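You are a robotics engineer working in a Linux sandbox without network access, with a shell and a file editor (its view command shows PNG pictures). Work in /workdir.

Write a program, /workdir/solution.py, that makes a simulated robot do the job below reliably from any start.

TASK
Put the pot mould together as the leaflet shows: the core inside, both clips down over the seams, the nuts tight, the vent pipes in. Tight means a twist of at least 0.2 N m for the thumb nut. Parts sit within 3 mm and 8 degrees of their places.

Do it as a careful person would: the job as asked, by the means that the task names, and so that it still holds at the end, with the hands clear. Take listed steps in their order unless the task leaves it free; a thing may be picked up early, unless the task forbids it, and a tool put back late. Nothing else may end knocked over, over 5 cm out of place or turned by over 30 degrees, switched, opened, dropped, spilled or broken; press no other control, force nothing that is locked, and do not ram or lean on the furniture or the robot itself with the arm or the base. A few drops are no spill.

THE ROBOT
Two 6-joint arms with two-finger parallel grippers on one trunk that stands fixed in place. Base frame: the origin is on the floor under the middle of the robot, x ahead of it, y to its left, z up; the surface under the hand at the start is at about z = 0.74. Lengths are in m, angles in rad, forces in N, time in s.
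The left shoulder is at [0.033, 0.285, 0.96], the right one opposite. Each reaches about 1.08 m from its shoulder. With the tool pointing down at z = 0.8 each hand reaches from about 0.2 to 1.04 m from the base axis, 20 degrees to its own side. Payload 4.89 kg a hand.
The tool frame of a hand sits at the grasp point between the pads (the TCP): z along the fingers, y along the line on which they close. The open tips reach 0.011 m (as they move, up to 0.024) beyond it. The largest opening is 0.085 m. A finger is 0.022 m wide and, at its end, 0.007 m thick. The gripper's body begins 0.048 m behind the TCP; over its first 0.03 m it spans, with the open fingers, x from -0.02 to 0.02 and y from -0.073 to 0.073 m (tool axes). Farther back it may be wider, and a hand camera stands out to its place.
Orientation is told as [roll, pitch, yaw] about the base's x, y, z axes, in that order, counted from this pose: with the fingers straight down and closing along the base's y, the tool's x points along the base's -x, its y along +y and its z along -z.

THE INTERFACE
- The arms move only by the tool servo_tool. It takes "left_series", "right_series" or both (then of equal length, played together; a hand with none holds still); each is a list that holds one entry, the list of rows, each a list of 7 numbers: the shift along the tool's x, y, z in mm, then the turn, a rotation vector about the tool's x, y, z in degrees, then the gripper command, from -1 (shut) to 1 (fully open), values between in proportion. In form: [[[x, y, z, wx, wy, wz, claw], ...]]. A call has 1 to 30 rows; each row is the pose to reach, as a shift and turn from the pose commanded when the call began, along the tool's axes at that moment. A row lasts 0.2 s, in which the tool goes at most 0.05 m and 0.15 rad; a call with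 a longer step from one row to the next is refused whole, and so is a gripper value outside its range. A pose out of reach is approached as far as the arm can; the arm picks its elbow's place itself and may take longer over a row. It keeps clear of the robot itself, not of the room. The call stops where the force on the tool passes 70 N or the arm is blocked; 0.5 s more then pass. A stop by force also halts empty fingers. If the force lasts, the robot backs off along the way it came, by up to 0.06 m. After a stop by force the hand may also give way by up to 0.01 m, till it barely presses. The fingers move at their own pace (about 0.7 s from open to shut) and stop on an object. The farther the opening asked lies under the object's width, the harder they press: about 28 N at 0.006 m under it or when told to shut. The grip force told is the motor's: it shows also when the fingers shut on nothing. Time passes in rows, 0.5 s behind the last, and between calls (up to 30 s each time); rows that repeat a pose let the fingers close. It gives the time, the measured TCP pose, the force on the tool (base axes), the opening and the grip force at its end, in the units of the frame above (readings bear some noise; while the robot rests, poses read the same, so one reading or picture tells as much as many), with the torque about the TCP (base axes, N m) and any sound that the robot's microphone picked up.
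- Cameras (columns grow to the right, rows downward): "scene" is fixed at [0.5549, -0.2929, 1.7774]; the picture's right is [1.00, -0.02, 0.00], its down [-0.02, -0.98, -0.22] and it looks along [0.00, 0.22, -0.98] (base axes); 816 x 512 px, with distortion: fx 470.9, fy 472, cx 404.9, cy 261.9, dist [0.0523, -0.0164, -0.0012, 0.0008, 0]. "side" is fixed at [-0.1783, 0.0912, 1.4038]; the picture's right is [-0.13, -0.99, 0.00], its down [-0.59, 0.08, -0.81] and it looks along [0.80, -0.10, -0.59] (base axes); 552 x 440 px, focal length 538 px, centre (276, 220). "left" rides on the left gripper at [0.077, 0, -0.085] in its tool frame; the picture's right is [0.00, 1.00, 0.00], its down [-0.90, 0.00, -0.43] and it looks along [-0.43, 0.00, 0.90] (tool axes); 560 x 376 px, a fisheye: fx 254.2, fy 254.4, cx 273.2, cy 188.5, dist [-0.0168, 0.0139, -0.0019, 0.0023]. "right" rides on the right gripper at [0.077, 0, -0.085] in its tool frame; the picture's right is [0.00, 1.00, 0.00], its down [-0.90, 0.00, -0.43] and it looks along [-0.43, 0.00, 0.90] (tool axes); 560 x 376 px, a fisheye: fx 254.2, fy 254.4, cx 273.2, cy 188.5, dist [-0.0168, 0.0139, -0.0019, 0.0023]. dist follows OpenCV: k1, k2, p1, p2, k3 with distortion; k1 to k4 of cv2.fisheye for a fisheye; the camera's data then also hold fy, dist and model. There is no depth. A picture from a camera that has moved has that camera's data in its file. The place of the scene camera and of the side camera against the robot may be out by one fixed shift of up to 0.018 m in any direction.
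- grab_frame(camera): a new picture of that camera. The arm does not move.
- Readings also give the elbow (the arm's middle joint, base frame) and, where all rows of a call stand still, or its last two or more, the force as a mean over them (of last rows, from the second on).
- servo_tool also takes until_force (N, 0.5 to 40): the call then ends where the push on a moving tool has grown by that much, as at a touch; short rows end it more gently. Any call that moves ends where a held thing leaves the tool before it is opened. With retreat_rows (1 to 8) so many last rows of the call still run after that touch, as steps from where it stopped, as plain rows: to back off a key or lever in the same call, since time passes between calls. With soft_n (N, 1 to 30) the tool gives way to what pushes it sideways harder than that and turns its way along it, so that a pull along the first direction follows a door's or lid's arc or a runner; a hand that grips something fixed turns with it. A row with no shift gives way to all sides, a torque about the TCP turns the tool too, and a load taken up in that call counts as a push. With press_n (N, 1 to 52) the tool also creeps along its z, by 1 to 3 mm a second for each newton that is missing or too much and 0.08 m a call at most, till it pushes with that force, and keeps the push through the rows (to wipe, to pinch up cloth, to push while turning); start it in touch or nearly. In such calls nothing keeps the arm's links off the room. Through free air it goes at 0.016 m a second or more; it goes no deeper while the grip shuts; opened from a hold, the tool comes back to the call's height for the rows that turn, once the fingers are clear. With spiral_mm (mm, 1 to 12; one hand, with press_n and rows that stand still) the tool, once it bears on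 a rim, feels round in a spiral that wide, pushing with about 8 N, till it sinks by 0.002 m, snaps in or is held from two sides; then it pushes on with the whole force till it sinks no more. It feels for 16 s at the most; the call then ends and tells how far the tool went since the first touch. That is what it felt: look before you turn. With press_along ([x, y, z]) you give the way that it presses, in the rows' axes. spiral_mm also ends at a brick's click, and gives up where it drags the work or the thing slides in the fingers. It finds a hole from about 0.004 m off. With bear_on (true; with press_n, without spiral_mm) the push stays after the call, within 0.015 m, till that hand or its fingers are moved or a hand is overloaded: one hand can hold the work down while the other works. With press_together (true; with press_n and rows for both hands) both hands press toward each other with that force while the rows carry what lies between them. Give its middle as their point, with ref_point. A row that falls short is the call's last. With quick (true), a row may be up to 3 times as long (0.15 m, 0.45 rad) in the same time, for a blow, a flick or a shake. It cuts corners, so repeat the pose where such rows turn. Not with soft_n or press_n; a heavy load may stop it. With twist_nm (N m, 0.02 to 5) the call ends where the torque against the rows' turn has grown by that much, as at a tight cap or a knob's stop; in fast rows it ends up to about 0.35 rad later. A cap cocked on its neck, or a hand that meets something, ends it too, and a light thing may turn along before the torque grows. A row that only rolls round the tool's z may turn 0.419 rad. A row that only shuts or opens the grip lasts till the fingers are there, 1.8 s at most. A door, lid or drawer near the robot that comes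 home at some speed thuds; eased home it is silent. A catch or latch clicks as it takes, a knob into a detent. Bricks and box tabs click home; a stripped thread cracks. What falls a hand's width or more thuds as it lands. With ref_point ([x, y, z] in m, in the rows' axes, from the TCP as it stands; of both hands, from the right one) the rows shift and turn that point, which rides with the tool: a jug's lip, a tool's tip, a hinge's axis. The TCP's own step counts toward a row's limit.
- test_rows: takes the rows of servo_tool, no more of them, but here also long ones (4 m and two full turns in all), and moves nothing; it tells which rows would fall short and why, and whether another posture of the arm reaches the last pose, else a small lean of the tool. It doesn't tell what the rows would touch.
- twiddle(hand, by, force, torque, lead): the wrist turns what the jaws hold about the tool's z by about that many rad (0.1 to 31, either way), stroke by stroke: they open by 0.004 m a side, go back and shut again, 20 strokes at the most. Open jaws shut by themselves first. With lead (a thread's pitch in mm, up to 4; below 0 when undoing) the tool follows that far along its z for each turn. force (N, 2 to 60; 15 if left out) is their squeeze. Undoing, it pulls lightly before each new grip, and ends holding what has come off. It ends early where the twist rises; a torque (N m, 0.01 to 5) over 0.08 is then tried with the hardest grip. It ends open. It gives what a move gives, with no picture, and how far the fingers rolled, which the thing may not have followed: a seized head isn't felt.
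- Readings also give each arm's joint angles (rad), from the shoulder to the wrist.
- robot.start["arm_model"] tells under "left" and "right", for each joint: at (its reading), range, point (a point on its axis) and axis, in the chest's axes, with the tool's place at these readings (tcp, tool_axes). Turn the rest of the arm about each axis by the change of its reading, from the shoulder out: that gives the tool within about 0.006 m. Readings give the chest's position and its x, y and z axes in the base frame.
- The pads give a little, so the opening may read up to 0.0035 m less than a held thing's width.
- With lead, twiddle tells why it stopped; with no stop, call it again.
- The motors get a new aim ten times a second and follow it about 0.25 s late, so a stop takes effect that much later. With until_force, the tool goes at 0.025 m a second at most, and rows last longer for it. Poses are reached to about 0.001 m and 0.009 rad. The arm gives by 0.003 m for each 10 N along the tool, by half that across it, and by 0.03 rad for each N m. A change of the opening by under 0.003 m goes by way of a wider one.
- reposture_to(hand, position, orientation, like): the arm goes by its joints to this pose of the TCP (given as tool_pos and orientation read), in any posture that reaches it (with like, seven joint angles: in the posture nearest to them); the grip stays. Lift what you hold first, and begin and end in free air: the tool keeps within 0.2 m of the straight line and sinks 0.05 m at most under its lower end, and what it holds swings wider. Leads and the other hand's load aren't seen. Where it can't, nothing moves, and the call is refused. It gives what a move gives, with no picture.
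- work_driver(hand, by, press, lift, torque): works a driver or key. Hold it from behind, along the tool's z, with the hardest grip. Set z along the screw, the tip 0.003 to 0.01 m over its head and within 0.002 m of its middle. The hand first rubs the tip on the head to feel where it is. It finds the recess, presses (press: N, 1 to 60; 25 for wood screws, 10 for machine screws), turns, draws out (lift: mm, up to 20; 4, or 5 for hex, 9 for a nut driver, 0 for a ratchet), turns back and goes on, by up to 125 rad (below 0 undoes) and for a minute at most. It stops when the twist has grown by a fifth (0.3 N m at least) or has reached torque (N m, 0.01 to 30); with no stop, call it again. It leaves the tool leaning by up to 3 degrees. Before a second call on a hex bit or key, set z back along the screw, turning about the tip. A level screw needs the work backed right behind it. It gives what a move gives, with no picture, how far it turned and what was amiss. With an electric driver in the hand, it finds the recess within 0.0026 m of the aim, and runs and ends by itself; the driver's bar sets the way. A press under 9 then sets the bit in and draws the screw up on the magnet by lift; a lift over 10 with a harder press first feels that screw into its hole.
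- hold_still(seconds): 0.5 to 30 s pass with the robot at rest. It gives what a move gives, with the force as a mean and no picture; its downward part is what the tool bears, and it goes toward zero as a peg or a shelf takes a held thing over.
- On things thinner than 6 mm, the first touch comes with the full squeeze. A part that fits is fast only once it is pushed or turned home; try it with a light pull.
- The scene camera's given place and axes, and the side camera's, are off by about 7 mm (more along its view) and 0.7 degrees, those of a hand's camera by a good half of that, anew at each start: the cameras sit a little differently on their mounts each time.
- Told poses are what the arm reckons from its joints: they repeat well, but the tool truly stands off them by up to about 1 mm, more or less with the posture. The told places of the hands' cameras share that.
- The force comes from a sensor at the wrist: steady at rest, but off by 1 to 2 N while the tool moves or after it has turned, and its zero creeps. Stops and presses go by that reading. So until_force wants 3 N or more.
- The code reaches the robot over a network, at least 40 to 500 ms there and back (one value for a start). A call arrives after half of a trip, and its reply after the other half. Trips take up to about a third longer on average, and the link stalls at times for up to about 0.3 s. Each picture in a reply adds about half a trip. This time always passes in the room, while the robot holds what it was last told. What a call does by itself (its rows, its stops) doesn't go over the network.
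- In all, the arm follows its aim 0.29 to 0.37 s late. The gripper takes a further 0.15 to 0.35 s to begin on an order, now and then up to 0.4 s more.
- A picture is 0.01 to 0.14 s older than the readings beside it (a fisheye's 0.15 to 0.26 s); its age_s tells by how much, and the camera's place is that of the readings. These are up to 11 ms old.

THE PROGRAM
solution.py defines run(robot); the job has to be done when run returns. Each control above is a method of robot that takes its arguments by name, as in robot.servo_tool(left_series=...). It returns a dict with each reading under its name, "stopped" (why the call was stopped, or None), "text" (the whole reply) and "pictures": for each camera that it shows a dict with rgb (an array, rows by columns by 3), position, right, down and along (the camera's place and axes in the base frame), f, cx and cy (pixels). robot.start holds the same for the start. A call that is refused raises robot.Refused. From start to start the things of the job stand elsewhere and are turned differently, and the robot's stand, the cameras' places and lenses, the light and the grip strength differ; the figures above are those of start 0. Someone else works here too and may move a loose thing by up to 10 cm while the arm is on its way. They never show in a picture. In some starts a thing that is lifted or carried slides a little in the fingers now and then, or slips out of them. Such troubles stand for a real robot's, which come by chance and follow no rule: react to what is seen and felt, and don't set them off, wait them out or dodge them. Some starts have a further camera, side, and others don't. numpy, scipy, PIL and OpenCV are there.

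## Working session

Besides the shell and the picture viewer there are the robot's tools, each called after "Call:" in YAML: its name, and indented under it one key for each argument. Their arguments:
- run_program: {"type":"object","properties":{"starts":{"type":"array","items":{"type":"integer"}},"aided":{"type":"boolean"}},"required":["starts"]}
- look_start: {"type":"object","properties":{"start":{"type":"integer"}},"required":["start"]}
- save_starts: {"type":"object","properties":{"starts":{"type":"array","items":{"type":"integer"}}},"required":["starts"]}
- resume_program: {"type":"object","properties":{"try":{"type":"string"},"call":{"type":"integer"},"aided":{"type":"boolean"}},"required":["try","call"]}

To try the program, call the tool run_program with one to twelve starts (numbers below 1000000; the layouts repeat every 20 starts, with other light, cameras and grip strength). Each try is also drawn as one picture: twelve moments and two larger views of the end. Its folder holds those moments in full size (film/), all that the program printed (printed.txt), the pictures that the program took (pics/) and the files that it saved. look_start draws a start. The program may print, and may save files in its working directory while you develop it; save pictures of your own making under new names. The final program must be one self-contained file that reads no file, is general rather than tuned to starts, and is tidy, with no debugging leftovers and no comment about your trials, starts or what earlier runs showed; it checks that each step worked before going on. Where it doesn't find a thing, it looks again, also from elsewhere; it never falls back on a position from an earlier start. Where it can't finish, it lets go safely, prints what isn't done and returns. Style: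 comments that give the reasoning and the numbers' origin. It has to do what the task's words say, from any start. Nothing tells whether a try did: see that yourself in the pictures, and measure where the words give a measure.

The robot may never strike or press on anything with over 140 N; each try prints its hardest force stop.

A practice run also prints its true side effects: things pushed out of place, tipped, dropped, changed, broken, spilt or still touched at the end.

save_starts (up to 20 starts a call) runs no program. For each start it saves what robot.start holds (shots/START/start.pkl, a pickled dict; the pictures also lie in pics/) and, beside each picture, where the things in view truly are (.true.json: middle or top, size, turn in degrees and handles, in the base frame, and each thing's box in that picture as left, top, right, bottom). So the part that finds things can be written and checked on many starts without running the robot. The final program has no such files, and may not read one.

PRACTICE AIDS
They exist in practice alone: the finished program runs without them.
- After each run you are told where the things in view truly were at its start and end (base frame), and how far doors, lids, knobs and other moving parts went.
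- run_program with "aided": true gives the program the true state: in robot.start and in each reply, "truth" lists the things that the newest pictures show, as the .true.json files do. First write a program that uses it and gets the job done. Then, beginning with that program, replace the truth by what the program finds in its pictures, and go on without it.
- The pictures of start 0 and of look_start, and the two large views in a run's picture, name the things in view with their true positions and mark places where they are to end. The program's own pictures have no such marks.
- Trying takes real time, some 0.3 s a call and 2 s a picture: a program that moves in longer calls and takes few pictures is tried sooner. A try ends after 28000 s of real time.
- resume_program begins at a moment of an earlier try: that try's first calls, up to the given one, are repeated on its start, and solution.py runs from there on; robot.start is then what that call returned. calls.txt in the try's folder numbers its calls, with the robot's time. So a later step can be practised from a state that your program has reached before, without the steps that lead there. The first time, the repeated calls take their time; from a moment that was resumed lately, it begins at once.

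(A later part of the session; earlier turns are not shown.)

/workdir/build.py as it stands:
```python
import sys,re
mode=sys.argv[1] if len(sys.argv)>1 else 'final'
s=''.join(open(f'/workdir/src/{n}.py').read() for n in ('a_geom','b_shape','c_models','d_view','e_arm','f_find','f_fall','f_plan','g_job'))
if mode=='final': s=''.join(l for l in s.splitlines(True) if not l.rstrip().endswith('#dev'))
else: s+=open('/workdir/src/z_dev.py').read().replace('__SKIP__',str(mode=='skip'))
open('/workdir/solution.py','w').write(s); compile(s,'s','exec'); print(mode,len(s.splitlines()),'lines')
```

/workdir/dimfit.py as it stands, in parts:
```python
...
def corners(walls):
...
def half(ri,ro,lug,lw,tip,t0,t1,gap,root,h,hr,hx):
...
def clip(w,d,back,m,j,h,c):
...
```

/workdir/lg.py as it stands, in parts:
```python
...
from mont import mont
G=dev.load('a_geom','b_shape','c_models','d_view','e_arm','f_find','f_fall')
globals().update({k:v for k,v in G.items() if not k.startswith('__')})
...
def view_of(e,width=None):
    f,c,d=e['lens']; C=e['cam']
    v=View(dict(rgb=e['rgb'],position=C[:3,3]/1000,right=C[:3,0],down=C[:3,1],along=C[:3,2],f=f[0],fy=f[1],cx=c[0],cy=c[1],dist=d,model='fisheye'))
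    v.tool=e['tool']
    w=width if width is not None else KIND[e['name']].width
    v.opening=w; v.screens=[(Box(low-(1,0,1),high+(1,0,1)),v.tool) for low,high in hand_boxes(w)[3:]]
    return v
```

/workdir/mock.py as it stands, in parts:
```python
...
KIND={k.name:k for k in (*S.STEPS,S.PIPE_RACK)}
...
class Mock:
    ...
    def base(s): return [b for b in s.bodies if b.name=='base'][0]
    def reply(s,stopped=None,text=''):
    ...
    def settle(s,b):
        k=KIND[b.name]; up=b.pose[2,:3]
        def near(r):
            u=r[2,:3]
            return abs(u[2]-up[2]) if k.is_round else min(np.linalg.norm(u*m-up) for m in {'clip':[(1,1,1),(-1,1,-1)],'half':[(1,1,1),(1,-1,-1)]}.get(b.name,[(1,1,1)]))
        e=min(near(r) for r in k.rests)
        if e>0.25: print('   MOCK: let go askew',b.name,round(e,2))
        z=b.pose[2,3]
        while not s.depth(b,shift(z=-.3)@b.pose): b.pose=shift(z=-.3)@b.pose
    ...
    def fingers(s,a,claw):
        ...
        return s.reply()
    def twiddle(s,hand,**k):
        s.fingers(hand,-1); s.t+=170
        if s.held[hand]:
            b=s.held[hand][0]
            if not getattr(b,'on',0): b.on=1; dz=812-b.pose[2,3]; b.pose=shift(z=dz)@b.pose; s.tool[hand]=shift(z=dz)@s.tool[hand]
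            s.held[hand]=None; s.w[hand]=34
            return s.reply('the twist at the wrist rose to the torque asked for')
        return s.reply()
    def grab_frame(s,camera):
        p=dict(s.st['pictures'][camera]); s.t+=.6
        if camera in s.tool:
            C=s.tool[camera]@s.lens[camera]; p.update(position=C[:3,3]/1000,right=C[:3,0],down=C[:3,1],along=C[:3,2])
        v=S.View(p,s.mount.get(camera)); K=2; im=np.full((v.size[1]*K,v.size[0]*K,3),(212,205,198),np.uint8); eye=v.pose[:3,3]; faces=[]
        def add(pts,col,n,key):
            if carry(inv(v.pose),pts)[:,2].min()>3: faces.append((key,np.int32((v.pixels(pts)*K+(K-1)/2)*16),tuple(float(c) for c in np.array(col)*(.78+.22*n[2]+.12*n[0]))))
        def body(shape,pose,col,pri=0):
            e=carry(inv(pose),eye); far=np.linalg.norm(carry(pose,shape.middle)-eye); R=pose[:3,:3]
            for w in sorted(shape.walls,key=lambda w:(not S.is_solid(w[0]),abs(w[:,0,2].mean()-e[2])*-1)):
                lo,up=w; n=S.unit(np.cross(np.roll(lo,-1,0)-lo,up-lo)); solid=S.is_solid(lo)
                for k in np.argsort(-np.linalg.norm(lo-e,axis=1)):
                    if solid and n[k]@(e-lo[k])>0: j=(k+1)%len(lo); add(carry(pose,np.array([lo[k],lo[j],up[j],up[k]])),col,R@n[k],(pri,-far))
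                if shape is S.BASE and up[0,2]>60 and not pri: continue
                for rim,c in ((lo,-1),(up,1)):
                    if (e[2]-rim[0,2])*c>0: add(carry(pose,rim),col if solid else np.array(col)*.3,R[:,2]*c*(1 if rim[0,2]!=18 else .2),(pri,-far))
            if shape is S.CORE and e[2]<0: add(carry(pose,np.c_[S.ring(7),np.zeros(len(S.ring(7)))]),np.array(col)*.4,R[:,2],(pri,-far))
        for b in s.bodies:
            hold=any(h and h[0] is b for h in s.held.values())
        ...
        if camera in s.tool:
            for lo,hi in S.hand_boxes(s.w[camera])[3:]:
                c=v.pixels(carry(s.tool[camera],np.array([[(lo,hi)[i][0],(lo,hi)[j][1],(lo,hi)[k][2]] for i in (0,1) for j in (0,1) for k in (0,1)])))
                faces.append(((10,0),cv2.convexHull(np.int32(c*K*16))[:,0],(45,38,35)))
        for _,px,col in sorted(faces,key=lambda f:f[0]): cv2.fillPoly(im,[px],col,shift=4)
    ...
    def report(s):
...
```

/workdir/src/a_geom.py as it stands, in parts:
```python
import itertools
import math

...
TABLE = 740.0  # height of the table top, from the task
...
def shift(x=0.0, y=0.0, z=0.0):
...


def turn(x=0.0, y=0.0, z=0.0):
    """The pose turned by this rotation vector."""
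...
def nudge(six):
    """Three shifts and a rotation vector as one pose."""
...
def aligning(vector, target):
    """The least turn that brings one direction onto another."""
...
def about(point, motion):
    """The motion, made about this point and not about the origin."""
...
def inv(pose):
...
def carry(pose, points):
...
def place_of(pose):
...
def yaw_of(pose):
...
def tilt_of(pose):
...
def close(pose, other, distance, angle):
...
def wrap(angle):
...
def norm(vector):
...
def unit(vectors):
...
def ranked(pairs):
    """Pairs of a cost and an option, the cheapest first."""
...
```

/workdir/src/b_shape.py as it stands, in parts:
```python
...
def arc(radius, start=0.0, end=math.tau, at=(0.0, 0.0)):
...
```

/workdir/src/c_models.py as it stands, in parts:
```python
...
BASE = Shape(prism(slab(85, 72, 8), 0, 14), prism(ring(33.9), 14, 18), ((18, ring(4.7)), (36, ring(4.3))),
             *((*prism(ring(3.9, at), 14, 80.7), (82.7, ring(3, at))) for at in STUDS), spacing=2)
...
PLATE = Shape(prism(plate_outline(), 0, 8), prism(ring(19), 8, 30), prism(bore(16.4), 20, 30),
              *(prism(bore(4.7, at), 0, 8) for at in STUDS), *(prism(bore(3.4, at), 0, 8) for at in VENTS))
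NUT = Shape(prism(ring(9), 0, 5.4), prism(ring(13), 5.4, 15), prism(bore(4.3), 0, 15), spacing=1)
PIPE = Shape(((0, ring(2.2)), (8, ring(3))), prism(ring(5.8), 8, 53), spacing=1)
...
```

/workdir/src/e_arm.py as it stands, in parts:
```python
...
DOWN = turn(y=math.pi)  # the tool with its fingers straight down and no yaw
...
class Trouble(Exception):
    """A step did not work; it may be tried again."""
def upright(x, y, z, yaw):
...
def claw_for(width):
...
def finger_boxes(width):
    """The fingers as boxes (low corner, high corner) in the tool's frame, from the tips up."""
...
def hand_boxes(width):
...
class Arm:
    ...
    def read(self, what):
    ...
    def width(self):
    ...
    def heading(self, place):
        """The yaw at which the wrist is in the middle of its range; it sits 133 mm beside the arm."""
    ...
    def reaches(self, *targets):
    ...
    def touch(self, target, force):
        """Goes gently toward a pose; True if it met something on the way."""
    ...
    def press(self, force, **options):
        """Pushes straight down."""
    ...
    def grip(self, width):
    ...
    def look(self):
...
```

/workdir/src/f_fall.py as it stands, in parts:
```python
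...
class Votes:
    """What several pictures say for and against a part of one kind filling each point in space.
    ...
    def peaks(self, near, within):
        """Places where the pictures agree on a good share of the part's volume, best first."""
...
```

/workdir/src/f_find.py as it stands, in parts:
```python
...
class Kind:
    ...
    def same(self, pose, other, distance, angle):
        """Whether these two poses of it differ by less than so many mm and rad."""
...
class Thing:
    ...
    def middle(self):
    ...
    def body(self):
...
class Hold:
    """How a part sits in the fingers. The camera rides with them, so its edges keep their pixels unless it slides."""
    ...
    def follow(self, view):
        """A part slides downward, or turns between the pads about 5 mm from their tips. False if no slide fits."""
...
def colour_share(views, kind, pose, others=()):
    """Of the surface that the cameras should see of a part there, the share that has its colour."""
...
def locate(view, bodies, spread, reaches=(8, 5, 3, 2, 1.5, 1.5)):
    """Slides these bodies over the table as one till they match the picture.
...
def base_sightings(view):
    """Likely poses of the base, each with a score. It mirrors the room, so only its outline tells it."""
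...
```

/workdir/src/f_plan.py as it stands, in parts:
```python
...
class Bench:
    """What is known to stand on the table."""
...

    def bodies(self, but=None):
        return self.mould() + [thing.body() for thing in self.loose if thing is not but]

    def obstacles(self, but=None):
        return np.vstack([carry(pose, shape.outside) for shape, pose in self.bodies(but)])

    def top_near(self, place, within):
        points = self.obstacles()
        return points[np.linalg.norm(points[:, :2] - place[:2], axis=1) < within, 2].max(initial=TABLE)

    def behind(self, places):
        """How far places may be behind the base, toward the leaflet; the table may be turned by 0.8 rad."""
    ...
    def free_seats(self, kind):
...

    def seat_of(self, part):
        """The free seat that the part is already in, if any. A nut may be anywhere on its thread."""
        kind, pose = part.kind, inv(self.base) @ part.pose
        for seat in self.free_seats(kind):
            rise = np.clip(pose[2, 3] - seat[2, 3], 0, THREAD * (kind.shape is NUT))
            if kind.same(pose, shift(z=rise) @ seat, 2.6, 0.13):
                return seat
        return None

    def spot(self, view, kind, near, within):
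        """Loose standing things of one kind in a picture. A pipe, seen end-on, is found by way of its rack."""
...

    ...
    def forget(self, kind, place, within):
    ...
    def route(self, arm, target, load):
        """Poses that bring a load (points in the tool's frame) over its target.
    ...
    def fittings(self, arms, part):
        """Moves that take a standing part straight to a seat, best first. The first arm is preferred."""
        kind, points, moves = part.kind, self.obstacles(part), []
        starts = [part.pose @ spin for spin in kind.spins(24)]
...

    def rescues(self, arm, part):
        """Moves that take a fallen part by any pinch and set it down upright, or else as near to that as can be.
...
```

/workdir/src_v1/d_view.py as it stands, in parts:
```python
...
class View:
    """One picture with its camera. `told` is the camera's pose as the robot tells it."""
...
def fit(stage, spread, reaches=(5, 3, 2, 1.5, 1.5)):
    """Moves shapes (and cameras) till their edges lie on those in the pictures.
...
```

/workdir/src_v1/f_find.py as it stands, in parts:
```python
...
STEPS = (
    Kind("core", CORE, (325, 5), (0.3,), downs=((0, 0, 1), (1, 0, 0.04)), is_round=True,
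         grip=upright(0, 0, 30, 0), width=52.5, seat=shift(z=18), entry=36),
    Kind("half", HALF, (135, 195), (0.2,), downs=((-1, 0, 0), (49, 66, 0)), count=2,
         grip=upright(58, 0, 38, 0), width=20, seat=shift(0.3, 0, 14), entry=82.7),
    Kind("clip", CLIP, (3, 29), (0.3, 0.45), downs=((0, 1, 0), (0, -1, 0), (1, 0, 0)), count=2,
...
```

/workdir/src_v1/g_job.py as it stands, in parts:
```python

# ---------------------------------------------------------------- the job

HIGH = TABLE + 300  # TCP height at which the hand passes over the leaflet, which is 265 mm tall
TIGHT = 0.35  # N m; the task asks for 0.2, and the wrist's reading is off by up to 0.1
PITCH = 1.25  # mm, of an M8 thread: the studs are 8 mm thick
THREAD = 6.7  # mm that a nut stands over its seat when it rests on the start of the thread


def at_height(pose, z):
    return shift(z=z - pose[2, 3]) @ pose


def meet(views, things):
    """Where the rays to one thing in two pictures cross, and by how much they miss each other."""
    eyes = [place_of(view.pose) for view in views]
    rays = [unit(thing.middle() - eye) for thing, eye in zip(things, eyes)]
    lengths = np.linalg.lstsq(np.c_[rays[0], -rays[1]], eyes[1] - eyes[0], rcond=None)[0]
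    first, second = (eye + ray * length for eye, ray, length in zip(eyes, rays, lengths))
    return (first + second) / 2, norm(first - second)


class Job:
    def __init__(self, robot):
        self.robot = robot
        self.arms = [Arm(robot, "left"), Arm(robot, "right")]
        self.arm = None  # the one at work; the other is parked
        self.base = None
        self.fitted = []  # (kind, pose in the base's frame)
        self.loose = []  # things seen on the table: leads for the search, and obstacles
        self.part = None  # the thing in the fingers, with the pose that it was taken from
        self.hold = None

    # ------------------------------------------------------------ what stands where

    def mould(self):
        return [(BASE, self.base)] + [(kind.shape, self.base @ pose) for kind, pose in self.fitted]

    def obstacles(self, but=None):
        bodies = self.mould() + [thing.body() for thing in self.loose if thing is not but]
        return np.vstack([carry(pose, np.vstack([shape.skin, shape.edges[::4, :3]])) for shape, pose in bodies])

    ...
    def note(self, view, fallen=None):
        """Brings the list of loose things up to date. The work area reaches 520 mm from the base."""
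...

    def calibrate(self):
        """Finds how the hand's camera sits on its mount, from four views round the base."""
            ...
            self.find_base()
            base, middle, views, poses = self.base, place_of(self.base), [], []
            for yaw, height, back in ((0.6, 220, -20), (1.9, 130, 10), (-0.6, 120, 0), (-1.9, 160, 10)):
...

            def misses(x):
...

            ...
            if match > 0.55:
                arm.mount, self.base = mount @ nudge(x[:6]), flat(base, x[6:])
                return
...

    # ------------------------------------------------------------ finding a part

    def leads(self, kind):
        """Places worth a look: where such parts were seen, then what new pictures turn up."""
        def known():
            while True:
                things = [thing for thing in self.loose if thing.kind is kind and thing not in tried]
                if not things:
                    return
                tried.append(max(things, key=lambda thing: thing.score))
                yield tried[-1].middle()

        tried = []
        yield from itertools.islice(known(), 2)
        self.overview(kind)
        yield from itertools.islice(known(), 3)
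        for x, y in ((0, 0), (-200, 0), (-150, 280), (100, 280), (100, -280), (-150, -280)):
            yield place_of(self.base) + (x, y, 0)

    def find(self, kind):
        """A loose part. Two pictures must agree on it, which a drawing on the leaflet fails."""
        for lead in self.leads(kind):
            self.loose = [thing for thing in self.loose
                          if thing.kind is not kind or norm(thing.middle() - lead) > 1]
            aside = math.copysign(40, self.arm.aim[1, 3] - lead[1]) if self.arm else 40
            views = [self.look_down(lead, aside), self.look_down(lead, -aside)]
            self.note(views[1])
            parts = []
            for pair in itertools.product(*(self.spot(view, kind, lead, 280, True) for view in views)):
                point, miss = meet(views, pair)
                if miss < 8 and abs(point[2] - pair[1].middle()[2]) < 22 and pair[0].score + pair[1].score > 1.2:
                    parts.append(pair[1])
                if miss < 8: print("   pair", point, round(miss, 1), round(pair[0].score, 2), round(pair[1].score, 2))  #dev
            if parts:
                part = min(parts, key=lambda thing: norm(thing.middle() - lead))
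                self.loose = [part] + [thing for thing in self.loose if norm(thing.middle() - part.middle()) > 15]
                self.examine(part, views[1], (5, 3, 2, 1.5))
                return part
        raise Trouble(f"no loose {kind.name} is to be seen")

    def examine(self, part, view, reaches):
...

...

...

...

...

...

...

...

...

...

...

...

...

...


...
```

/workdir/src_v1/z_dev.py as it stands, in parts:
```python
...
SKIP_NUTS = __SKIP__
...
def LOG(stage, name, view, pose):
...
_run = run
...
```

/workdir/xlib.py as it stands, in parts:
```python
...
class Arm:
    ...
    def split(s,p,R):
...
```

```bash
cd /workdir && python3 - <<'E'
old=open('src/g_job.py').read()
cal=old[old.index('    def calibrate(self):'):old.index('    # ------------------------------------------------------------ finding a part')]
cal=cal.replace('base, middle, views, poses = self.base, place_of(self.base), [], []','base, middle, views, poses = self.bench.base, place_of(self.bench.base), [], []').replace('arm.mount, self.base =','arm.mount, self.bench.base =')
new='''

# ---------------------------------------------------------------- the job

HIGH = TABLE + 300  # TCP height at which the hand passes over the leaflet, which is 265 mm tall
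TIGHT = 0.35  # N m; the task asks for 0.2, and the wrist's reading is off by up to 0.1
PITCH = 1.25  # mm, of an M8 thread: the studs are 8 mm thick


def meet(views, things):
    """Where the rays to one thing in two pictures cross, and by how much they miss each other."""
    eyes = [place_of(view.pose) for view in views]
    rays = [unit(thing.middle() - eye) for thing, eye in zip(things, eyes)]
    lengths = np.linalg.lstsq(np.c_[rays[0], -rays[1]], eyes[1] - eyes[0], rcond=None)[0]
    first, second = (eye + ray * length for eye, ray, length in zip(eyes, rays, lengths))
    return (first + second) / 2, norm(first - second)


class Job:
    def __init__(self, robot):
        self.robot, self.bench = robot, Bench()
        self.arms = [Arm(robot, "left"), Arm(robot, "right")]
        self.arm = None  # the one at work; the other is parked
        self.hold = None  # the part in its fingers
        self.astray = None  # where the part being worked on was last known, once it may lie anyhow
        self.misses = []  # poses of the tool from which it could not be taken

    # ------------------------------------------------------------ getting about

    def rise_and_go(self, *targets):
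        self.arm.go(at_height(self.arm.aim, max(self.arm.aim[2, 3], HIGH - 60)), *targets)

    def use(self, arm):
        """Parks the arm at work beside the table, and goes on with this one."""
        if self.arm not in (None, arm):
            self.arm.go(at_height(self.arm.aim, max(self.arm.aim[2, 3], HIGH)),
                        upright(280, self.arm.side * 600, HIGH, 0))
        self.arm = arm

    def use_for(self, place):
        """Changes arms if this place is far off, or across the trunk."""
        arm = self.arm
        if arm is None or norm(place[:2] - arm.root) > 720 or place[1] * arm.side < 150 - 0.7 * place[0]:
            self.use(min(self.arms, key=lambda other: norm(place[:2] - other.root)))
        self.arm.claw = 1.0

    def look_down(self, place):
        """Two pictures from over the leaflet's height, 80 mm apart, keeping off the wall behind the table."""
        spot, views = place[:2] - (50, 0), []
        for way in arc(1, -0.8, 0.8):
            spot = spot - way * max(0, (spot - self.bench.base[:2, 3]) @ way - 200)
        self.use_for(spot)
        for aside in np.array([40, -40]) * math.copysign(1, self.arm.aim[1, 3] - spot[1]):
            self.rise_and_go(upright(max(spot[0], 260), spot[1] + aside, HIGH, 0))
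            views.append(self.arm.look())
        _, match, count = locate(views[1], self.bench.mould(), (2, 2, 0.02))
        print("   high base", round(match, 2), count)  #dev
        if match < 0.3 and count > 600:
            self.find_base()
        self.bench.note(views[1])
        return views

    def look_round(self, place):
        """Four pictures of a place, from all sides."""
        self.use_for(place)
        arm, views = self.arm, []
        height = max(place[2] + 120, self.bench.top_near(place, 170) + 45)
        for yaw in (2.2, 0.7, -0.7, -2.2):
            go = arm.go if views else self.rise_and_go
            go(upright(*place[:2], height, arm.heading(place) + yaw) @ shift(40))
            views.append(arm.look())
            LOG("round", "core", views[-1], self.bench.base)  #dev
        if norm(place[:2] - self.bench.base[:2, 3]) < 150:
            self.follow_base(views[1])
        for view in views:
            view.screens += self.bench.bodies()
        return views

    # ------------------------------------------------------------ the base and the cameras

    def overview(self):
        """Looks through the fixed camera with both arms out of its way."""
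        self.use(None)
        view = View(self.robot.grab_frame(camera="scene")["pictures"]["scene"])
        if self.bench.base is None:
            self.bench.base = self.base_in(view)
        if self.bench.base is not None:
            self.bench.note(view)

    def base_in(self, view):
        """The base's pose if this picture shows it. Other things' outlines score up to 0.9."""
        fitted, found = self.bench.fitted, []
        for score, guess in base_sightings(view):
            # What is on the base may differ between its two ends.
            for pose in (guess, guess @ turn(z=math.pi))[:2 if fitted else 1]:
                bodies = [(BASE, pose)] + [(kind.shape, pose @ seat) for kind, seat in fitted]
                pose, match, count = locate(view, bodies, (4, 4, 0.04), (4, 3, 2, 1.5, 1.5))
                found.append(((score + match) * (count > 300), pose))
        score, pose = ranked(found)[-1]
        return pose if score > 0.92 else None

    def find_base(self):
        """Looks for the base from on high: first where it was, then all over the work area."""
        spots = [(x, y) for x in (560, 380) for y in (0, 170, -170)]
        for x, y in spots if self.bench.base is None else [self.bench.base[:2, 3]] + spots:
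            self.rise_and_go(upright(x - 30, y, HIGH, 0))
            pose = self.base_in(self.arm.look())
            if pose is not None:
                self.bench.base = pose
                return
        raise Trouble("the mould's base is not to be seen")

    def follow_base(self, view):
        """Measures the base anew in a close picture; it shifts a little as parts go on."""
        pose, match, count = locate(view, self.bench.mould(), (2, 2, 0.02), (6, 4, 3, 2, 1.5, 1.5))
        print("   base", (place_of(pose) - place_of(self.bench.base))[:2], round(match, 2), count)  #dev
        if match < 0.4 or count < 100:
            return False
        self.bench.base = pose
        return True

'''+cal+'''    # ------------------------------------------------------------ finding a part

    def leads(self, kind):
        """Places worth a look, each with whether a fallen part is to be looked for there too."""
        def known():
            while things := [thing for thing in self.bench.loose if thing.kind is kind]:
                best = max(things, key=lambda thing: thing.score)
                self.bench.loose.remove(best)
                yield best.middle(), False

        if self.astray is not None:
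            yield self.astray, True
        yield from itertools.islice(known(), 3)
        self.overview()
        yield from itertools.islice(known(), 3)
        for x, y in ((0, 0), (-200, 0), (-150, 280), (100, 280), (100, -280), (-150, -280)):
            yield place_of(self.bench.base) + (x, y, 0), True

    def find(self, kind):
        """A part that is still to be fitted. One that went astray comes first, as it may lie in the way."""
        if self.astray is not None:
            place = np.r_[self.astray[:2], TABLE + 80]
            if part := self.fallen(kind, self.look_round(place), place):
                return part
        for lead, fallen in self.leads(kind):
            views = self.look_down(lead)
            part = self.standing(kind, views, lead)
            if part and self.astray is not None:
                part = self.study(kind, part.middle()) or part
            if fallen and not part:
                part = self.fallen(kind, views, lead)
            if part:
                return part
        raise Trouble(f"no loose {kind.name} is to be seen")

    def standing(self, kind, views, near):
        """The nearest standing part. Two pictures must agree on its height, which a drawing on the leaflet fails."""
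        parts = []
        for first, second in itertools.product(*(self.bench.spot(view, kind, near, 280) for view in views)):
            point, miss = meet(views, (first, second))
            if miss < 8 and abs(point[2] - second.middle()[2]) < 22 and first.score + second.score > 1.2:
                parts.append((norm(second.middle() - near), second))
        for _, part in ranked(parts):
            self.bench.forget(kind, part.middle(), 15)
            if self.examine(part, views[1], (5, 3, 2, 1.5)) > 0.45:
                self.bench.homes.append(part.middle()[:2])
                return part
        return None

    def fallen(self, kind, views, near):
        """A part that lies anyhow, other than the known ones. The trunk reaches to about x = 200."""
        for peak in Votes(kind, views, self.bench.bodies()).peaks(near, 260):
            known = any(thing.kind is kind and norm(thing.middle() - peak) < 18 for thing in self.bench.loose)
            if not known and peak[0] > 230 and self.bench.behind(peak) < 300 and (part := self.study(kind, peak)):
                return part
        return None

    def study(self, kind, place):
        self.bench.forget(kind, place, 18)
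        return Votes(kind, self.look_round(place), self.bench.bodies()).part(place)

    def examine(self, part, view, reaches):
        """Fits each guess of how the part stands to the picture, and tells how well the best one matches."""
        kind, fits, screens = part.kind, [], view.screens
        view.screens = screens + [thing.body() for thing in self.bench.loose]
        for guess in part.guesses:
            pose, match, count = locate(view, [(kind.shape, guess)], (3, 3, 1e-4 if kind.is_round else 0.1), reaches)
            fits.append((-match * math.sqrt(count), (match, pose)))
        matches, part.guesses = zip(*(option for _, option in ranked(fits)))
        part.pose = part.guesses[0]
        share = colour_share([view], kind, part.pose)
        view.screens = screens
        print("   examine", part.middle(), [round(m, 2) for m in matches], round(share, 2))  #dev
        return matches[0] * (share > 0.45)

    # ------------------------------------------------------------ picking up

    def hover(self, part, tool):
        """The pose from which the hand comes along its fingers to the part, 40 mm over all that is near."""
        top = max(self.bench.top_near(place_of(tool), 85), carry(part.pose, part.kind.shape.corners)[:, 2].max())
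        return tool @ shift(z=(top + 40 - tool[2, 3]) / tool[2, 2])

    def plan(self, part):
        bench, arm = self.bench, self.arm
        if not part.studied:
            return bench.fittings(sorted(self.arms, key=lambda other: other is not arm), part)[0]
        moves = itertools.chain(bench.fittings([arm], part) if tilt_of(part.pose) < 0.35 else (),
                                bench.rescues(arm, part) if bench.seat_of(part) is None else ())
        for move in itertools.islice(moves, 90):
            tool = move.start @ move.grip
            end = (move.rest if move.seat is None else bench.base @ move.seat) @ move.grip
            if (not any(close(tool, missed, 6, 0.2) for missed in self.misses)
                    and arm.reaches(self.hover(part, tool), tool, end @ shift(z=-60), end)):
                print("   move", "seat" if move.seat is not None else (place_of(move.rest), round(math.degrees(tilt_of(move.rest)))), place_of(move.grip), move.width, "leans", round(math.degrees(tilt_of(tool @ DOWN))), round(math.degrees(tilt_of(end @ DOWN))))  #dev
                return move
        self.misses = []
        raise Trouble(f"the {part.kind.name} lies where the fingers cannot take it")

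    def approach(self, part):
        """Brings the open hand over the part, makes sure that it is there, and returns the move to make."""
        for _ in range(3):
            move = self.plan(part)
            arm, hover = move.arm, self.hover(part, move.start @ move.grip)
            if arm is self.arm and close(hover, arm.aim, 15, 0.4) and not part.studied:
                break
            self.use(arm)
            arm.claw = claw_for(move.width + OPEN)
            if norm((hover - arm.aim)[:2, 3]) > 15 or part.studied:
                self.rise_and_go(at_height(hover, max(hover[2, 3], HIGH - 60)), hover)
            else:
                arm.go(hover)
            if part.studied:
                break
            if self.examine(part, arm.look(), (8, 5, 3, 2, 1.5, 1.5)) < 0.62:
                raise Trouble(f"the {part.kind.name} does not stand as it seemed to")
        return move

    def pick(self, part, move):
        """Takes hold of the part and measures how it sits in the fingers."""
        arm, kind = self.arm, part.kind
        part.pose = move.start
        tool = move.start @ move.grip @ shift(y=-arm.off_centre)
        arm.go(self.hover(part, tool))
        self.misses.append(tool)
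        if arm.touch(tool, 6):
            if not close(arm.aim, tool, 2.5, 0.05):
                raise Trouble(f"the fingers met something on their way to the {kind.name}")
            arm.go(shift(z=1) @ arm.aim)
        arm.grip(0)
        if abs(arm.width() - move.width) > 3.5:
            raise Trouble(f"the fingers did not close on the {kind.name}")
        self.misses.pop()
        view = arm.look()
        part.pose, match, _ = locate(view, [part.body()], (1, 1, 0.02), (4, 3, 2, 1.5))
        self.hold = Hold(view, part, arm.width())
        if not part.studied:
            arm.off_centre = carry(self.hold.pose, place_of(move.grip))[1]
        print("   held", place_of(self.hold.pose), round(match, 2), "w", round(arm.width(), 1))  #dev
        LOG("shut", kind.name, view, self.hold.pose)  #dev

    def holding(self):
        return self.hold is not None and abs(self.arm.width() - self.hold.width) < 4

    def travel(self, target):
        load = carry(self.hold.pose, self.hold.part.kind.shape.outside[::3])
        self.arm.go(*self.bench.route(self.arm, target, load), step=20, halts=False)

    def let_go(self):
        """Opens the fingers and draws them back; the part is then to be looked for where they were."""
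        arm, hold = self.arm, self.hold
        if hold:
            self.hold, self.astray = None, carry(arm.aim @ hold.pose, hold.part.kind.shape.middle)
        arm.grip((hold.width if hold else arm.width()) + OPEN)
        arm.go(arm.aim @ shift(z=-60), step=20)

    def set_down(self, rest):
        """Lowers the part to this pose by feel."""
        arm, tool = self.arm, rest @ inv(self.hold.pose)
        self.travel(tool)
        met = arm.touch(shift(z=-12) @ tool, 4)
        if met and self.hold.part.kind.shape is PIPE and tilt_of(rest) < 0.3 and arm.aim[2, 3] > tool[2, 3] + 3:
            arm.press(8, spiral_mm=4)  # it has missed its hole in the rack

    # ------------------------------------------------------------ fitting

    def goal(self, seat):
        """The tool's pose with the part in its seat. Pipes go by the plate, which has play on the studs."""
        if self.hold.part.kind.shape is PIPE:
            plate = next(pose for kind, pose in self.bench.fitted if kind.shape is PLATE)
            seat = shift(*plate[:2, 3]) @ turn(z=wrap(2 * yaw_of(plate)) / 2) @ seat
        return self.bench.base @ seat @ inv(self.hold.pose)

    def sight(self, wary):
        """Measures the held part and the mould in one picture. False if the mould is not where it was."""
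        kind, view = self.hold.part.kind, self.arm.look()
        if not self.holding():
            raise Trouble(f"the {kind.name} slipped out of the fingers")
        # A black pipe shows too little against dark things to be doubted for that.
        if not self.hold.follow(view) and wary and kind.shape is not PIPE:
            raise Trouble(f"the {kind.name} has shifted in the fingers")
        LOG("hover", kind.name, view, self.hold.pose)  #dev
        view.screens.append((kind.shape, view.tool @ self.hold.pose))
        return self.follow_base(view)

    def insert(self, seat, wary):
        """Brings the part over its seat and lowers it till it stands there."""
        arm, kind = self.arm, self.hold.part.kind
        rest = THREAD if kind.shape is NUT else 0
        depth = kind.entry - seat[2, 3]
        self.travel(self.goal(seat))
        for _ in range(4):
            if not self.sight(wary):
                self.find_base()
                arm.go(at_height(self.goal(seat), HIGH - 60))
                self.travel(self.goal(seat))
                continue
            above = max(arm.aim[2, 3], self.goal(seat)[2, 3] + depth + 12)
            if arm.aim[2, 3] > self.goal(seat)[2, 3] + depth + 34:
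                # A second look from nearer halves the error.
                arm.go(at_height(self.goal(seat), arm.aim[2, 3]))
                if arm.touch(shift(z=depth + 10) @ self.goal(seat), 6):
                    arm.go(at_height(arm.aim, above))
                    continue
                self.sight(wary)
            goal = shift(z=rest) @ self.goal(seat)
            arm.go(at_height(goal, max(arm.aim[2, 3], goal[2, 3] + depth - rest + 5)))
            arm.touch(shift(z=-3) @ goal, 6)
            print("   down", place_of(arm.pose()) - place_of(goal))  #dev
            # A half meets two things in turn, its stud and the core or the other half.
            for _ in range(3):
                if arm.pose()[2, 3] - goal[2, 3] > 2.5 and norm((arm.pose() - goal)[:2, 3]) < 4:
                    arm.press(10, spiral_mm=3.5)
                    print("   spiral", place_of(arm.pose()) - place_of(goal), arm.reply["stopped"][-90:-45] if arm.reply["stopped"] else None)  #dev
            if arm.pose()[2, 3] - goal[2, 3] < 2.5 and norm((arm.pose() - goal)[:2, 3]) < 4.5:
                if not rest:
                    arm.press(10)
                    print("   press", place_of(arm.pose()) - place_of(goal))  #dev
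                if arm.pose()[2, 3] - goal[2, 3] > -4:
                    return
            arm.go(at_height(arm.aim, above), step=10)
        raise Trouble(f"the {kind.name} does not go into its place")

    def tighten(self, again):
        """Runs the nut down its stud till the twist at the wrist has risen to TIGHT."""
        arm = self.arm
        self.hold, self.astray = None, place_of(arm.aim @ self.hold.pose)  # on its thread it must not be lifted
        if SKIP_NUTS: return  #dev
        if again:  # half a turn back frees a thread that has started askew
            arm.reply = self.robot.twiddle(hand=arm.name, by=-math.pi, force=15, lead=-PITCH)
        for _ in range(6):
            arm.reply = self.robot.twiddle(hand=arm.name, by=31, force=15, torque=TIGHT, lead=PITCH)
            arm.aim = arm.pose()
            print("   twiddle", place_of(arm.aim), arm.reply["stopped"], [l for l in arm.reply["text"].split("\\n") if "roll" in l or "strokes" in l])  #dev
            if "rose to the torque" in arm.reply["text"]:
                return
        raise Trouble("the nut does not get tight")

    def confirm(self, kind, seat):
        """Checks in a picture that the part has stayed in its seat."""
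        bench, view = self.bench, self.arm.look()
        view.screens.append((kind.shape, bench.base @ seat))
        self.follow_base(view)
        view.screens[-1:] = bench.mould()
        if SKIP_NUTS and kind.shape is NUT: seat = shift(z=THREAD) @ seat  #dev
        x, match, _ = fit(lambda x: [(view, view.pose, [(kind.shape, bench.base @ seat @ nudge((*x[:3], 0, 0, x[3])))])],
                          (1, 1, 0.5, 1e-4 if kind.is_round else 0.03), (5, 3, 2, 1.5, 1.5))
        pose = seat @ nudge((*x[:2], 0, 0, 0, x[3]))
        share = colour_share([view], kind, bench.base @ pose)
        print("   after", x, round(match, 2), round(share, 2))  #dev
        LOG("after", kind.name, view, bench.base @ pose)  #dev
        if match < 0.5 or share < 0.4 or norm(x[:3]) > 3:
            raise Trouble(f"the {kind.name} does not seem to be in its place")
        bench.fitted.append((kind, pose))

    def attempt(self, kind, wary):
        """Finds a part and moves it: into its seat (True), or to where it can be taken better."""
        part = self.find(kind)
        self.astray = part.middle()
        seat = self.bench.seat_of(part)
        if seat is not None and kind.shape is not NUT:
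            self.bench.fitted.append((kind, seat))
            return True
        move = self.approach(part)
        self.pick(part, move)
        if move.seat is None:
            self.set_down(move.rest)
            self.let_go()
            return False
        if seat is None:
            self.insert(move.seat, wary)
        if kind.shape is NUT:
            self.tighten(again=seat is not None)
        self.let_go()
        self.confirm(kind, move.seat if seat is None else seat)
        return True

    def recover(self):
        """Sets a part that is still held down where it came from, opens and backs off."""
        try:
            if self.holding() and self.bench.homes:
                self.set_down(self.hold.part.pose)
        except Trouble as trouble:
            print(f"While setting it down: {trouble}.")
        if self.arm and self.arm.aim[2, 3] < HIGH - 70 or self.hold:
            self.let_go()

    def fit_part(self, kind, astray=None):
        self.astray, self.misses = astray, []
        for count in range(12):
            print("==", kind.name, "t", round(max(a.reply["time"] for a in self.arms)))  #dev
            try:
                if self.attempt(kind, wary=count % 3 < 2):
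                    return
            except Trouble as trouble:
                print(f"Trying again: {trouble}.")
                self.recover()
        raise Trouble(f"a {kind.name} could not be fitted")

    def check_pipes(self):
        """The pipes only stand in their holes, so they are looked at once more, and put back if need be."""
        bench = self.bench
        views = self.look_round(place_of(bench.base) + (0, 0, 80))
        for kind, pose in bench.fitted[-2:]:
            print("   audit", round(colour_share(views, kind, bench.base @ pose), 2))  #dev
            if colour_share(views, kind, bench.base @ pose) < 0.6:
                bench.fitted = [entry for entry in bench.fitted if entry[1] is not pose]
                self.fit_part(kind, place_of(bench.base @ pose))

    def do(self):
        for arm in self.arms:
            self.use(arm)
        self.overview()
        unseen = self.bench.base is None
        for arm in self.arms[::-1]:
            self.use(arm)
            self.calibrate()
        if unseen:
            self.overview()
        for kind in STEPS:
            for _ in range(kind.count):
                self.fit_part(kind)
        self.check_pipes()


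def run(robot):
    job = Job(robot)
    try:
        job.do()
    except (Trouble, robot.Refused) as trouble:
        missing = ", ".join(kind.name for kind in filter(job.bench.missing, STEPS))
        print(f"Stopped: {trouble}. Not done: {missing or 'the last check'}.")
    try:
        if job.hold:
            job.recover()
        job.use(None)
    except (Trouble, robot.Refused) as trouble:
        print(f"The arm could not be parked: {trouble}.")
'''
open('src/g_job.py','w').write(new)
E
python3 build.py full
```

```text
full 1686 lines
```

```bash
cd /workdir && cat > ed.py <<'E'
def sub(f,a,b):
    f='/workdir/src/'+f+'.py' if '/' not in f and not f.endswith('.py') else f
    s=open(f).read(); assert s.count(a)==1,(f,a,s.count(a)); open(f,'w').write(s.replace(a,b))
def between(f,a,b,new):
    f='/workdir/src/'+f+'.py' if '/' not in f and not f.endswith('.py') else f
    s=open(f).read(); i=s.index(a); j=s.index(b,i) if b else len(s); open(f,'w').write(s[:i]+new+s[j:])
E
python3 - <<'E'
from ed import *
g='g_job'
sub(g,'''        self.hold, self.astray = None, place_of(arm.aim @ self.hold.pose)  # on its thread it must not be lifted
''','')
sub(g,'''        for view in views:
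            view.screens += self.bench.bodies()
        return views
''','''        return views
''')
sub(g,'''        self.bench.forget(kind, place, 18)
        return Votes(kind, self.look_round(place), self.bench.bodies()).part(place)
''','''        views = self.look_round(place)
        for view in views:
            view.screens += self.bench.bodies()
        return Votes(kind, views, self.bench.bodies()).part(place)
''')
sub(g,'''            place = np.r_[self.astray[:2], TABLE + 80]
''','''            place = np.r_[self.astray[:2], TABLE + 80]
            self.bench.forget(kind, self.astray, 40)
''')
sub(g,'''            if fallen and not part:
''','''            if fallen and not part:
                self.bench.forget(kind, lead, 300)
''')
sub(g,'''            known = any(thing.kind is kind and norm(thing.middle() - peak) < 18 for thing in self.bench.loose)
''','''            known = any(thing.kind is kind and norm(thing.middle() - peak) < 25 for thing in self.bench.loose)
''')
between(g,'    def recover(self):','    def fit_part','''    def recover(self):
        """Sets a part that is still held down where it came from, opens and backs off."""
        with contextlib.suppress(Trouble):
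            if self.holding():
                self.set_down(self.hold.part.pose)
        with contextlib.suppress(Trouble):
            if self.hold or self.arm and self.arm.aim[2, 3] < HIGH - 70:
                self.let_go()

''')
sub(g,'''        self.pick(part, move)
        if move.seat is None:
''','''        self.pick(part, move)
        # A fallen part may be caught under something; none weighs over 2 N.
        if part.studied and seat is None and self.arm.touch(shift(z=15) @ self.arm.aim, 8):
            self.misses.append(move.start @ move.grip)
            self.let_go()
            raise Trouble(f"the {kind.name} is stuck")
        if move.seat is None:
''')
between(g,'        for kind, pose in bench.fitted[-2:]:','    def do(self)','''        for kind, pose in bench.fitted[-2:]:
            others = [body for body in bench.mould() if body[0] is not PIPE]
            print("   audit", round(colour_share(views, kind, bench.base @ pose, others), 2))  #dev
            if colour_share(views, kind, bench.base @ pose, others) < 0.6:
                bench.fitted = [entry for entry in bench.fitted if entry[1] is not pose]
                self.fit_part(kind, place_of(bench.base @ pose))

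''')
sub('a_geom','import itertools\n','import contextlib\nimport itertools\n')
p='f_plan'
between(p,'    def seat_of','    def spot','''    def seat_of(self, part):
        """The free seat that the part is already in, if any. A nut may be anywhere on its stud."""
        kind, pose = part.kind, inv(self.base) @ part.pose
        rise, limits = (THREAD / 2, (8, 0.3)) if kind.shape is NUT else (0, (2.6, 0.13))
        return next((seat for seat in self.free_seats(kind) if kind.same(pose, shift(z=rise) @ seat, *limits)), None)

''')
sub(p,'''    def bodies(self, but=None):
        return self.mould() + [thing.body() for thing in self.loose if thing is not but]

    def obstacles(self, but=None):
        return np.vstack([carry(pose, shape.outside) for shape, pose in self.bodies(but)])
''','''    def bodies(self):
        return self.mould() + [thing.body() for thing in self.loose]

    def obstacles(self):
        return np.vstack([carry(pose, shape.outside) for shape, pose in self.bodies()])
''')
s=open('src/f_plan.py').read().replace('self.obstacles(part)','self.obstacles()'); open('src/f_plan.py','w').write(s)
# mock
sub('mock.py',"""        def near(r):
            u=r[2,:3]
            return abs(u[2]-up[2]) if k.is_round else min(np.linalg.norm(u*m-up) for m in {'clip':[(1,1,1),(-1,1,-1)],'half':[(1,1,1),(1,-1,-1)]}.get(b.name,[(1,1,1)]))
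        e=min(near(r) for r in k.rests)
        if e>0.25: print('   MOCK: let go askew',b.name,round(e,2))
""","""        ds=S.unit(np.array([*(-a[2,:3] for a in k.alike),(0,0,1),*k.downs],float))
        e=min(abs(math.acos(d[2])-math.acos(np.clip(-up[2],-1,1))) if k.is_round else np.linalg.norm(d+up) for d in ds)
        if e>0.25: print('   MOCK: let go askew',b.name,round(e,2))
        if b.name=='plate' and 0.2<up[2]<0.95:
            m=carry(b.pose,b.shape.middle); b.pose=shift(z=5)@S.about(m,S.aligning(b.pose[:3,2],S.Z))@b.pose
""")
sub('mock.py',"    def twiddle(s,hand,**k):\n","    def test_rows(s,**k): return {'text':'every row is in reach'}\n    def twiddle(s,hand,**k):\n")
sub('mock.py',"S.hand_boxes(s.w[camera])[3:]","S.finger_boxes(s.w[camera])")
sub('lg.py',"'f_fall')","'f_fall','f_plan')")
sub('lg.py',"hand_boxes(w)[3:]","finger_boxes(w)")
E
python3 build.py full && time python3 mock.py 3 2>&1 | cut -c1-200 | grep -v "^   \(base\|held\|in hand\|press\|high\)" | tail -70
```

```text
full 1690 lines
   down [-0.   0.  -0.3]
   after [-0.4  0.1  1.  -0. ] 0.94 1.0
== half t 92
   examine [394.9 172.3 765. ] [0.93, 0.27, 0.21, 0.08] 1.0
   plan [6.2, 10.0, 10.6, 36.8]
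   examine [395.1 172.  765. ] [0.99, 0.12, 0.11, 0.06] 1.0
   plan [6.2, 10.0, 10.6, 36.8]
   down [ 0.  -0.   0.2]
   after [-0.3 -0.1  0.9  0. ] 0.99 1.0
== half t 131
   examine [400.9  27.2 765. ] [0.95, 0.25, 0.24, 0.07] 1.0
   plan [3.2, 6.2, 6.9, 9.9]
   examine [401.2  27.  765. ] [0.99, 0.18, 0.15, 0.04] 1.0
   plan [3.2, 6.2, 6.9, 9.9]
   down [-0.  -0.  -0.2]
   after [ 1.3 -0.1  1.  -0. ] 1.0 1.0
== clip t 166
   examine [649.1 107.2 760. ] [0.96, 0.62, 0.43, 0.39] 1.0
   plan [16.2, 22.3, 23.8, 47.7]
   examine [649.2 107.  760. ] [0.97, 0.49, 0.3, 0.26] 1.0
   plan [16.2, 22.2, 23.8, 47.7]
   down [-0. -0. -0.]
   after [ 0.1  0.6  0.7 -0. ] 0.94 1.0
== clip t 200
   examine [ 429.6 -122.8  760. ] [0.95, 0.71, 0.56, 0.43] 1.0
   plan [14.2, 15.9, 17.4, 19.1]
   examine [ 430. -123.  760.] [0.91, 0.52, 0.4, 0.28] 1.0
   plan [14.2, 15.9, 17.4, 19.1]
   down [-0. -0. -0.]
   after [-0.  -0.5  0.3  0. ] 0.74 0.65
== plate t 242
   examine [ 594.  -295.1  755. ] [0.83, 0.83, 0.44, 0.44] 1.0
   plan [4.1, 4.4, 13.1, 13.4]
   examine [ 594.1 -294.9  755. ] [0.8, 0.8, 0.43, 0.43] 1.0
   plan [4.1, 4.3, 13.1, 13.4]
   down [0. 0. 0.]
   after [ 0.4 -0.2  0.9 -0. ] 0.84 1.0
== nut t 277
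   examine [ 426.  -185.   747.5] [0.9] 1.0
   plan [2.2, 2.2, 6.6, 6.6]
   examine [ 426.2 -185.1  747.5] [0.98] 1.0
   plan [2.2, 2.2, 6.6, 6.6]
   down [ 0.   0.  -0.1]
   twiddle [ 505.9 -111.2  838.5] the twist at the wrist rose to the torque asked for []
   after [-0.4 -0.1  0.7 -0. ] 0.98 1.0
== nut t 475
   examine [376.8 -96.  747.5] [0.89] 1.0
   plan [4.4, 4.4, 7.4, 7.4]
   examine [377.3 -96.1 747.5] [0.98] 1.0
   plan [4.4, 4.4, 7.4, 7.4]
   down [ 0.  -0.   0.1]
   twiddle [ 625.5 -115.6  838.5] the twist at the wrist rose to the torque asked for []
   after [ 0.5  0.1  0.7 -0. ] 0.98 1.0
== pipe t 679
   examine [ 415.1 -308.   778.5] [0.95] 1.0
   plan [6.9, 6.9, 13.9, 13.9]
   examine [ 415.1 -308.1  778.5] [0.95] 1.0
   plan [6.9, 6.9, 13.9, 13.9]
   down [-0.  -0.  -0.3]
   after [-0.7  0.3  0.4  0. ] 0.95 1.0
== pipe t 717
   examine [ 435.1 -360.   778.5] [0.94] 1.0
   plan [8.3, 8.3, 16.7, 16.7]
   examine [ 435.1 -360.1  778.5] [0.95] 1.0
   plan [8.3, 8.3, 16.7, 16.7]
   down [-0.  -0.  -0.3]
   after [-0.5  0.1  0.4  0. ] 0.94 1.0
   audit 1.0
   audit 1.0
MOCK t 779 crashes [] [('core', (0, 0, 18), 1.0), ('half', (0, 0, 14), 1.0), ('clip', (0, 57, 14), 1.0), ('half', (0, 0, 14), 1.0), ('clip', (-1, -56, 14), 1.0), ('plate', (-1, 0, 64), 1.0), ('pipe', 
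real	1m20.928s
user	1m15.382s
sys	0m7.702s
```

```bash
cd /workdir && cat > mock2.py <<'E'
import sys; sys.path.insert(0,'/workdir')
from mock import *
seed=int(sys.argv[1]); rng=np.random.default_rng(seed); dropped=set()
def ev(m,what):
    if what!='row': return
    h=m.held[m.a]
    if not h or id(h[0]) in dropped: return
    b=h[0]; Bp=m.base().pose
    if np.linalg.norm((carry(b.pose,b.shape.middle)-Bp[:3,3])[:2])>90: return
    k=KIND[b.name]; downs=[d for d in k.downs if b.name!='plate' or d[2]>0]+([(0,0,1)] if b.name!='pipe' else [])
    d=S.unit(np.array(downs[rng.integers(len(downs))],float))
    for _ in range(300):
        L=S.aligning(d,-S.Z); L=shift(*-carry(L,b.shape.middle)[:2],(b.shape.corners@d).max())@L
        xy=rng.uniform(-130,130,2); z=14.3 if (abs(xy)<(80,67)).all() else 0
        P=Bp@shift(*xy,z)@turn(z=rng.uniform(0,7))@L
        if carry(P,b.shape.middle)[0]<Bp[0,3]+60 and not m.depth(b,P) and not m.depth(b,shift(z=3)@P): break
    b.pose=P; m.held[m.a]=None; dropped.add(id(b)); print('   MOCK DROP',b.name,d.round(1),xy.round(),z,carry(P,b.shape.middle))
m=Mock(seed,ev); S._run(m); m.report()
E
(time python3 mock2.py 3) > /tmp/m3.txt 2>&1 &
(time python3 mock2.py 8) > /tmp/m8.txt 2>&1 &
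wait; cut -c1-170 /tmp/m3.txt | grep -v "^   \(base\|held\|in hand\|press\|high\|examine\|plan\|down\|peak\|twiddle\)" | tail -90
```

```text
== core t 150
   lies [(4.96, 0.96, 92), (2.81, 0.54, 80)] [536.9 150.6 767.1]
   move (array([530.1, 216.1, 740. ]), 0) [ 8.  -0.  25.1] 52.5 leans 40 52
== core t 220
   lies [(4.89, 0.88, 0), (2.75, 0.5, 174)] [530.4 216.9 759.6]
   move seat [ 0.  0. 30.] 52.5 leans 0 0
   after [ 0.4  0.   0.9 -0. ] 0.95 1.0
== half t 296
   MOCK DROP half [-1. -0. -0.] [63. 58.] 14.3 [ 500.2 -168.5  790.3]
Trying again: the part slipped out of the fingers.
== half t 323
   lies [(5.89, 0.84, 90), (5.86, 0.84, 90), (0.61, 0.17, 82)] [ 500.2 -168.5  790.8]
   move (array([541. , 120.3, 740. ]), 0) [63.5  0.  45.5] 20 leans 45 45
== half t 395
   lies [(6.56, 0.94, 0), (0.12, 0.05, 176)] [544.1  84.9 765.6]
   move seat [58.  0. 38.] 20 leans 0 0
   after [ 1.1  0.1  0.9 -0. ] 1.0 1.0
== half t 473
   MOCK DROP half [0.6 0.8 0. ] [ 91. 121.] 0 [ 470.  -230.7  769.5]
Trying again: the part slipped out of the fingers.
== half t 498
   lies [(5.83, 0.88, 90), (5.83, 0.88, 90), (0.69, 0.16, 91)] [ 469.9 -230.6  769.9]
   move (array([369.8, 146.5, 740. ]), 0) [ 23.8 -30.2  58.7] 7.5 leans 53 37
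== half t 564
   lies [(6.48, 0.93, 0), (0.14, 0.06, 177)] [394.8 172.6 765.5]
   move seat [58.  0. 38.] 20 leans 0 0
   after [-0.1 -0.   0.4  0. ] 0.99 1.0
== clip t 646
   MOCK DROP clip [0. 0. 1.] [ -1. -97.] 0 [569.6 -15.7 760. ]
Trying again: the part slipped out of the fingers.
== clip t 671
   lies [(4.91, 0.82, 180), (3.4, 0.59, 0)] [569.7 -15.8 760.4]
   move (array([463.3,  58.2, 740. ]), 0) [-0.  0. 28.] 14.8 leans 0 0
== clip t 733
   lies [(5.28, 0.87, 180), (3.77, 0.66, 0)] [462.8  58.6 760.5]
   move seat [ 0.  0. 32.] 21.5 leans 0 0
   after [ 0.  -0.4  0.4 -0. ] 0.72 0.6
== clip t 803
   MOCK DROP clip [0. 0. 1.] [ 71. -28.] 14.3 [494.7 -82.9 774.3]
Trying again: the part slipped out of the fingers.
== clip t 835
   lies [(5.47, 0.92, 180), (3.29, 0.58, 0)] [494.7 -82.8 774.7]
   move (array([400.5,  27.2, 740. ]), 0) [-1.   0.  37.9] 14.8 leans 7 8
== clip t 899
   lies [(4.92, 0.83, 180), (3.55, 0.63, 0)] [400.6  27.1 760.3]
   move seat [ 0.  0. 32.] 21.5 leans 0 0
   after [ 0.2  0.7  0.6 -0. ] 0.94 1.0
== plate t 970
   MOCK DROP plate [0. 0. 1.] [  -5. -106.] 0 [573.7  -7.5 755. ]
Trying again: the part slipped out of the fingers.
== plate t 996
   lies [(4.44, 0.61, 0), (4.42, 0.61, 0), (1.55, 0.23, 36)] [573.7  -7.6 777.4]
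   move seat [ 0.  0. 34.] 36 leans 0 0
Trying again: the fingers did not close on the plate.
== plate t 1047
   lies [(5.96, 0.91, 180), (4.4, 0.6, 0), (4.4, 0.6, 0)] [573.7  -7.4 755.4]
   move (array([429. , 115.3, 770. ]), 180) [60.   0.  -3.5] 26 leans 0 0
== plate t 1110
   lies [(6.02, 0.91, 180), (4.51, 0.61, 0), (4.51, 0.61, 0)] [428.9 115.5 755.3]
   move (array([429. , 115.3, 770. ]), 180) [-60.    0.   -3.5] 26 leans 0 0
== plate t 1170
   lies [(6.1, 0.92, 180), (4.57, 0.62, 0), (4.56, 0.62, 0)] [428.9 115.4 755.1]
   move (array([429. , 115.3, 770. ]), 180) [-60.    0.   -3.5] 26 leans 0 0
== plate t 1230
   lies [(6.07, 0.92, 180), (4.55, 0.62, 0), (4.55, 0.62, 0)] [428.9 115.4 755.4]
   move (array([429. , 115.3, 770. ]), 180) [-60.    0.   -3.5] 26 leans 0 0
== plate t 1291
   lies [(6.06, 0.91, 180), (4.52, 0.62, 0), (4.51, 0.61, 0)] [429.  115.5 755.4]
   move (array([429. , 115.3, 770. ]), 180) [-60.    0.   -3.5] 26 leans 0 0
== plate t 1350
   lies [(6.07, 0.91, 180), (4.52, 0.62, 0), (4.51, 0.61, 0)] [428.9 115.5 755.4]
   move (array([429. , 115.3, 770. ]), 180) [-60.    0.   -3.5] 26 leans 0 0
== plate t 1409
   lies [(6.07, 0.91, 180), (4.52, 0.62, 0), (4.51, 0.61, 0)] [428.9 115.5 755.4]
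   move (array([429. , 115.3, 770. ]), 180) [-60.    0.   -3.5] 26 leans 0 0
== plate t 1470
   lies [(6.11, 0.92, 180), (4.56, 0.62, 0), (4.55, 0.62, 0)] [428.9 115.4 755.4]
   move (array([429. , 115.3, 770. ]), 180) [-60.    0.   -3.5] 26 leans 0 0
== plate t 1530
   lies [(6.08, 0.92, 180), (4.54, 0.62, 0), (4.54, 0.62, 0)] [428.9 115.4 755.4]
   move (array([429. , 115.3, 770. ]), 180) [-60.    0.   -3.5] 26 leans 0 0
== plate t 1591
   lies [(6.06, 0.91, 180), (4.54, 0.62, 0), (4.54, 0.62, 0)] [428.9 115.5 755.4]
   move (array([429. , 115.3, 770. ]), 180) [-60.    0.   -3.5] 26 leans 0 0
Stopped: a plate could not be fitted. Not done: plate, nut, pipe.
MOCK t 1659 crashes [] [('core', (0, 0, 18), 1.0), ('half', (1, 0, 64), -1.0), ('clip', (-1, 57, 54), -1.0), ('half', (-1, 0, 14), 1.0), ('clip', (-1, -56, 54), -1.0), ('

real	4m41.253s
user	4m29.972s
sys	0m7.604s
```

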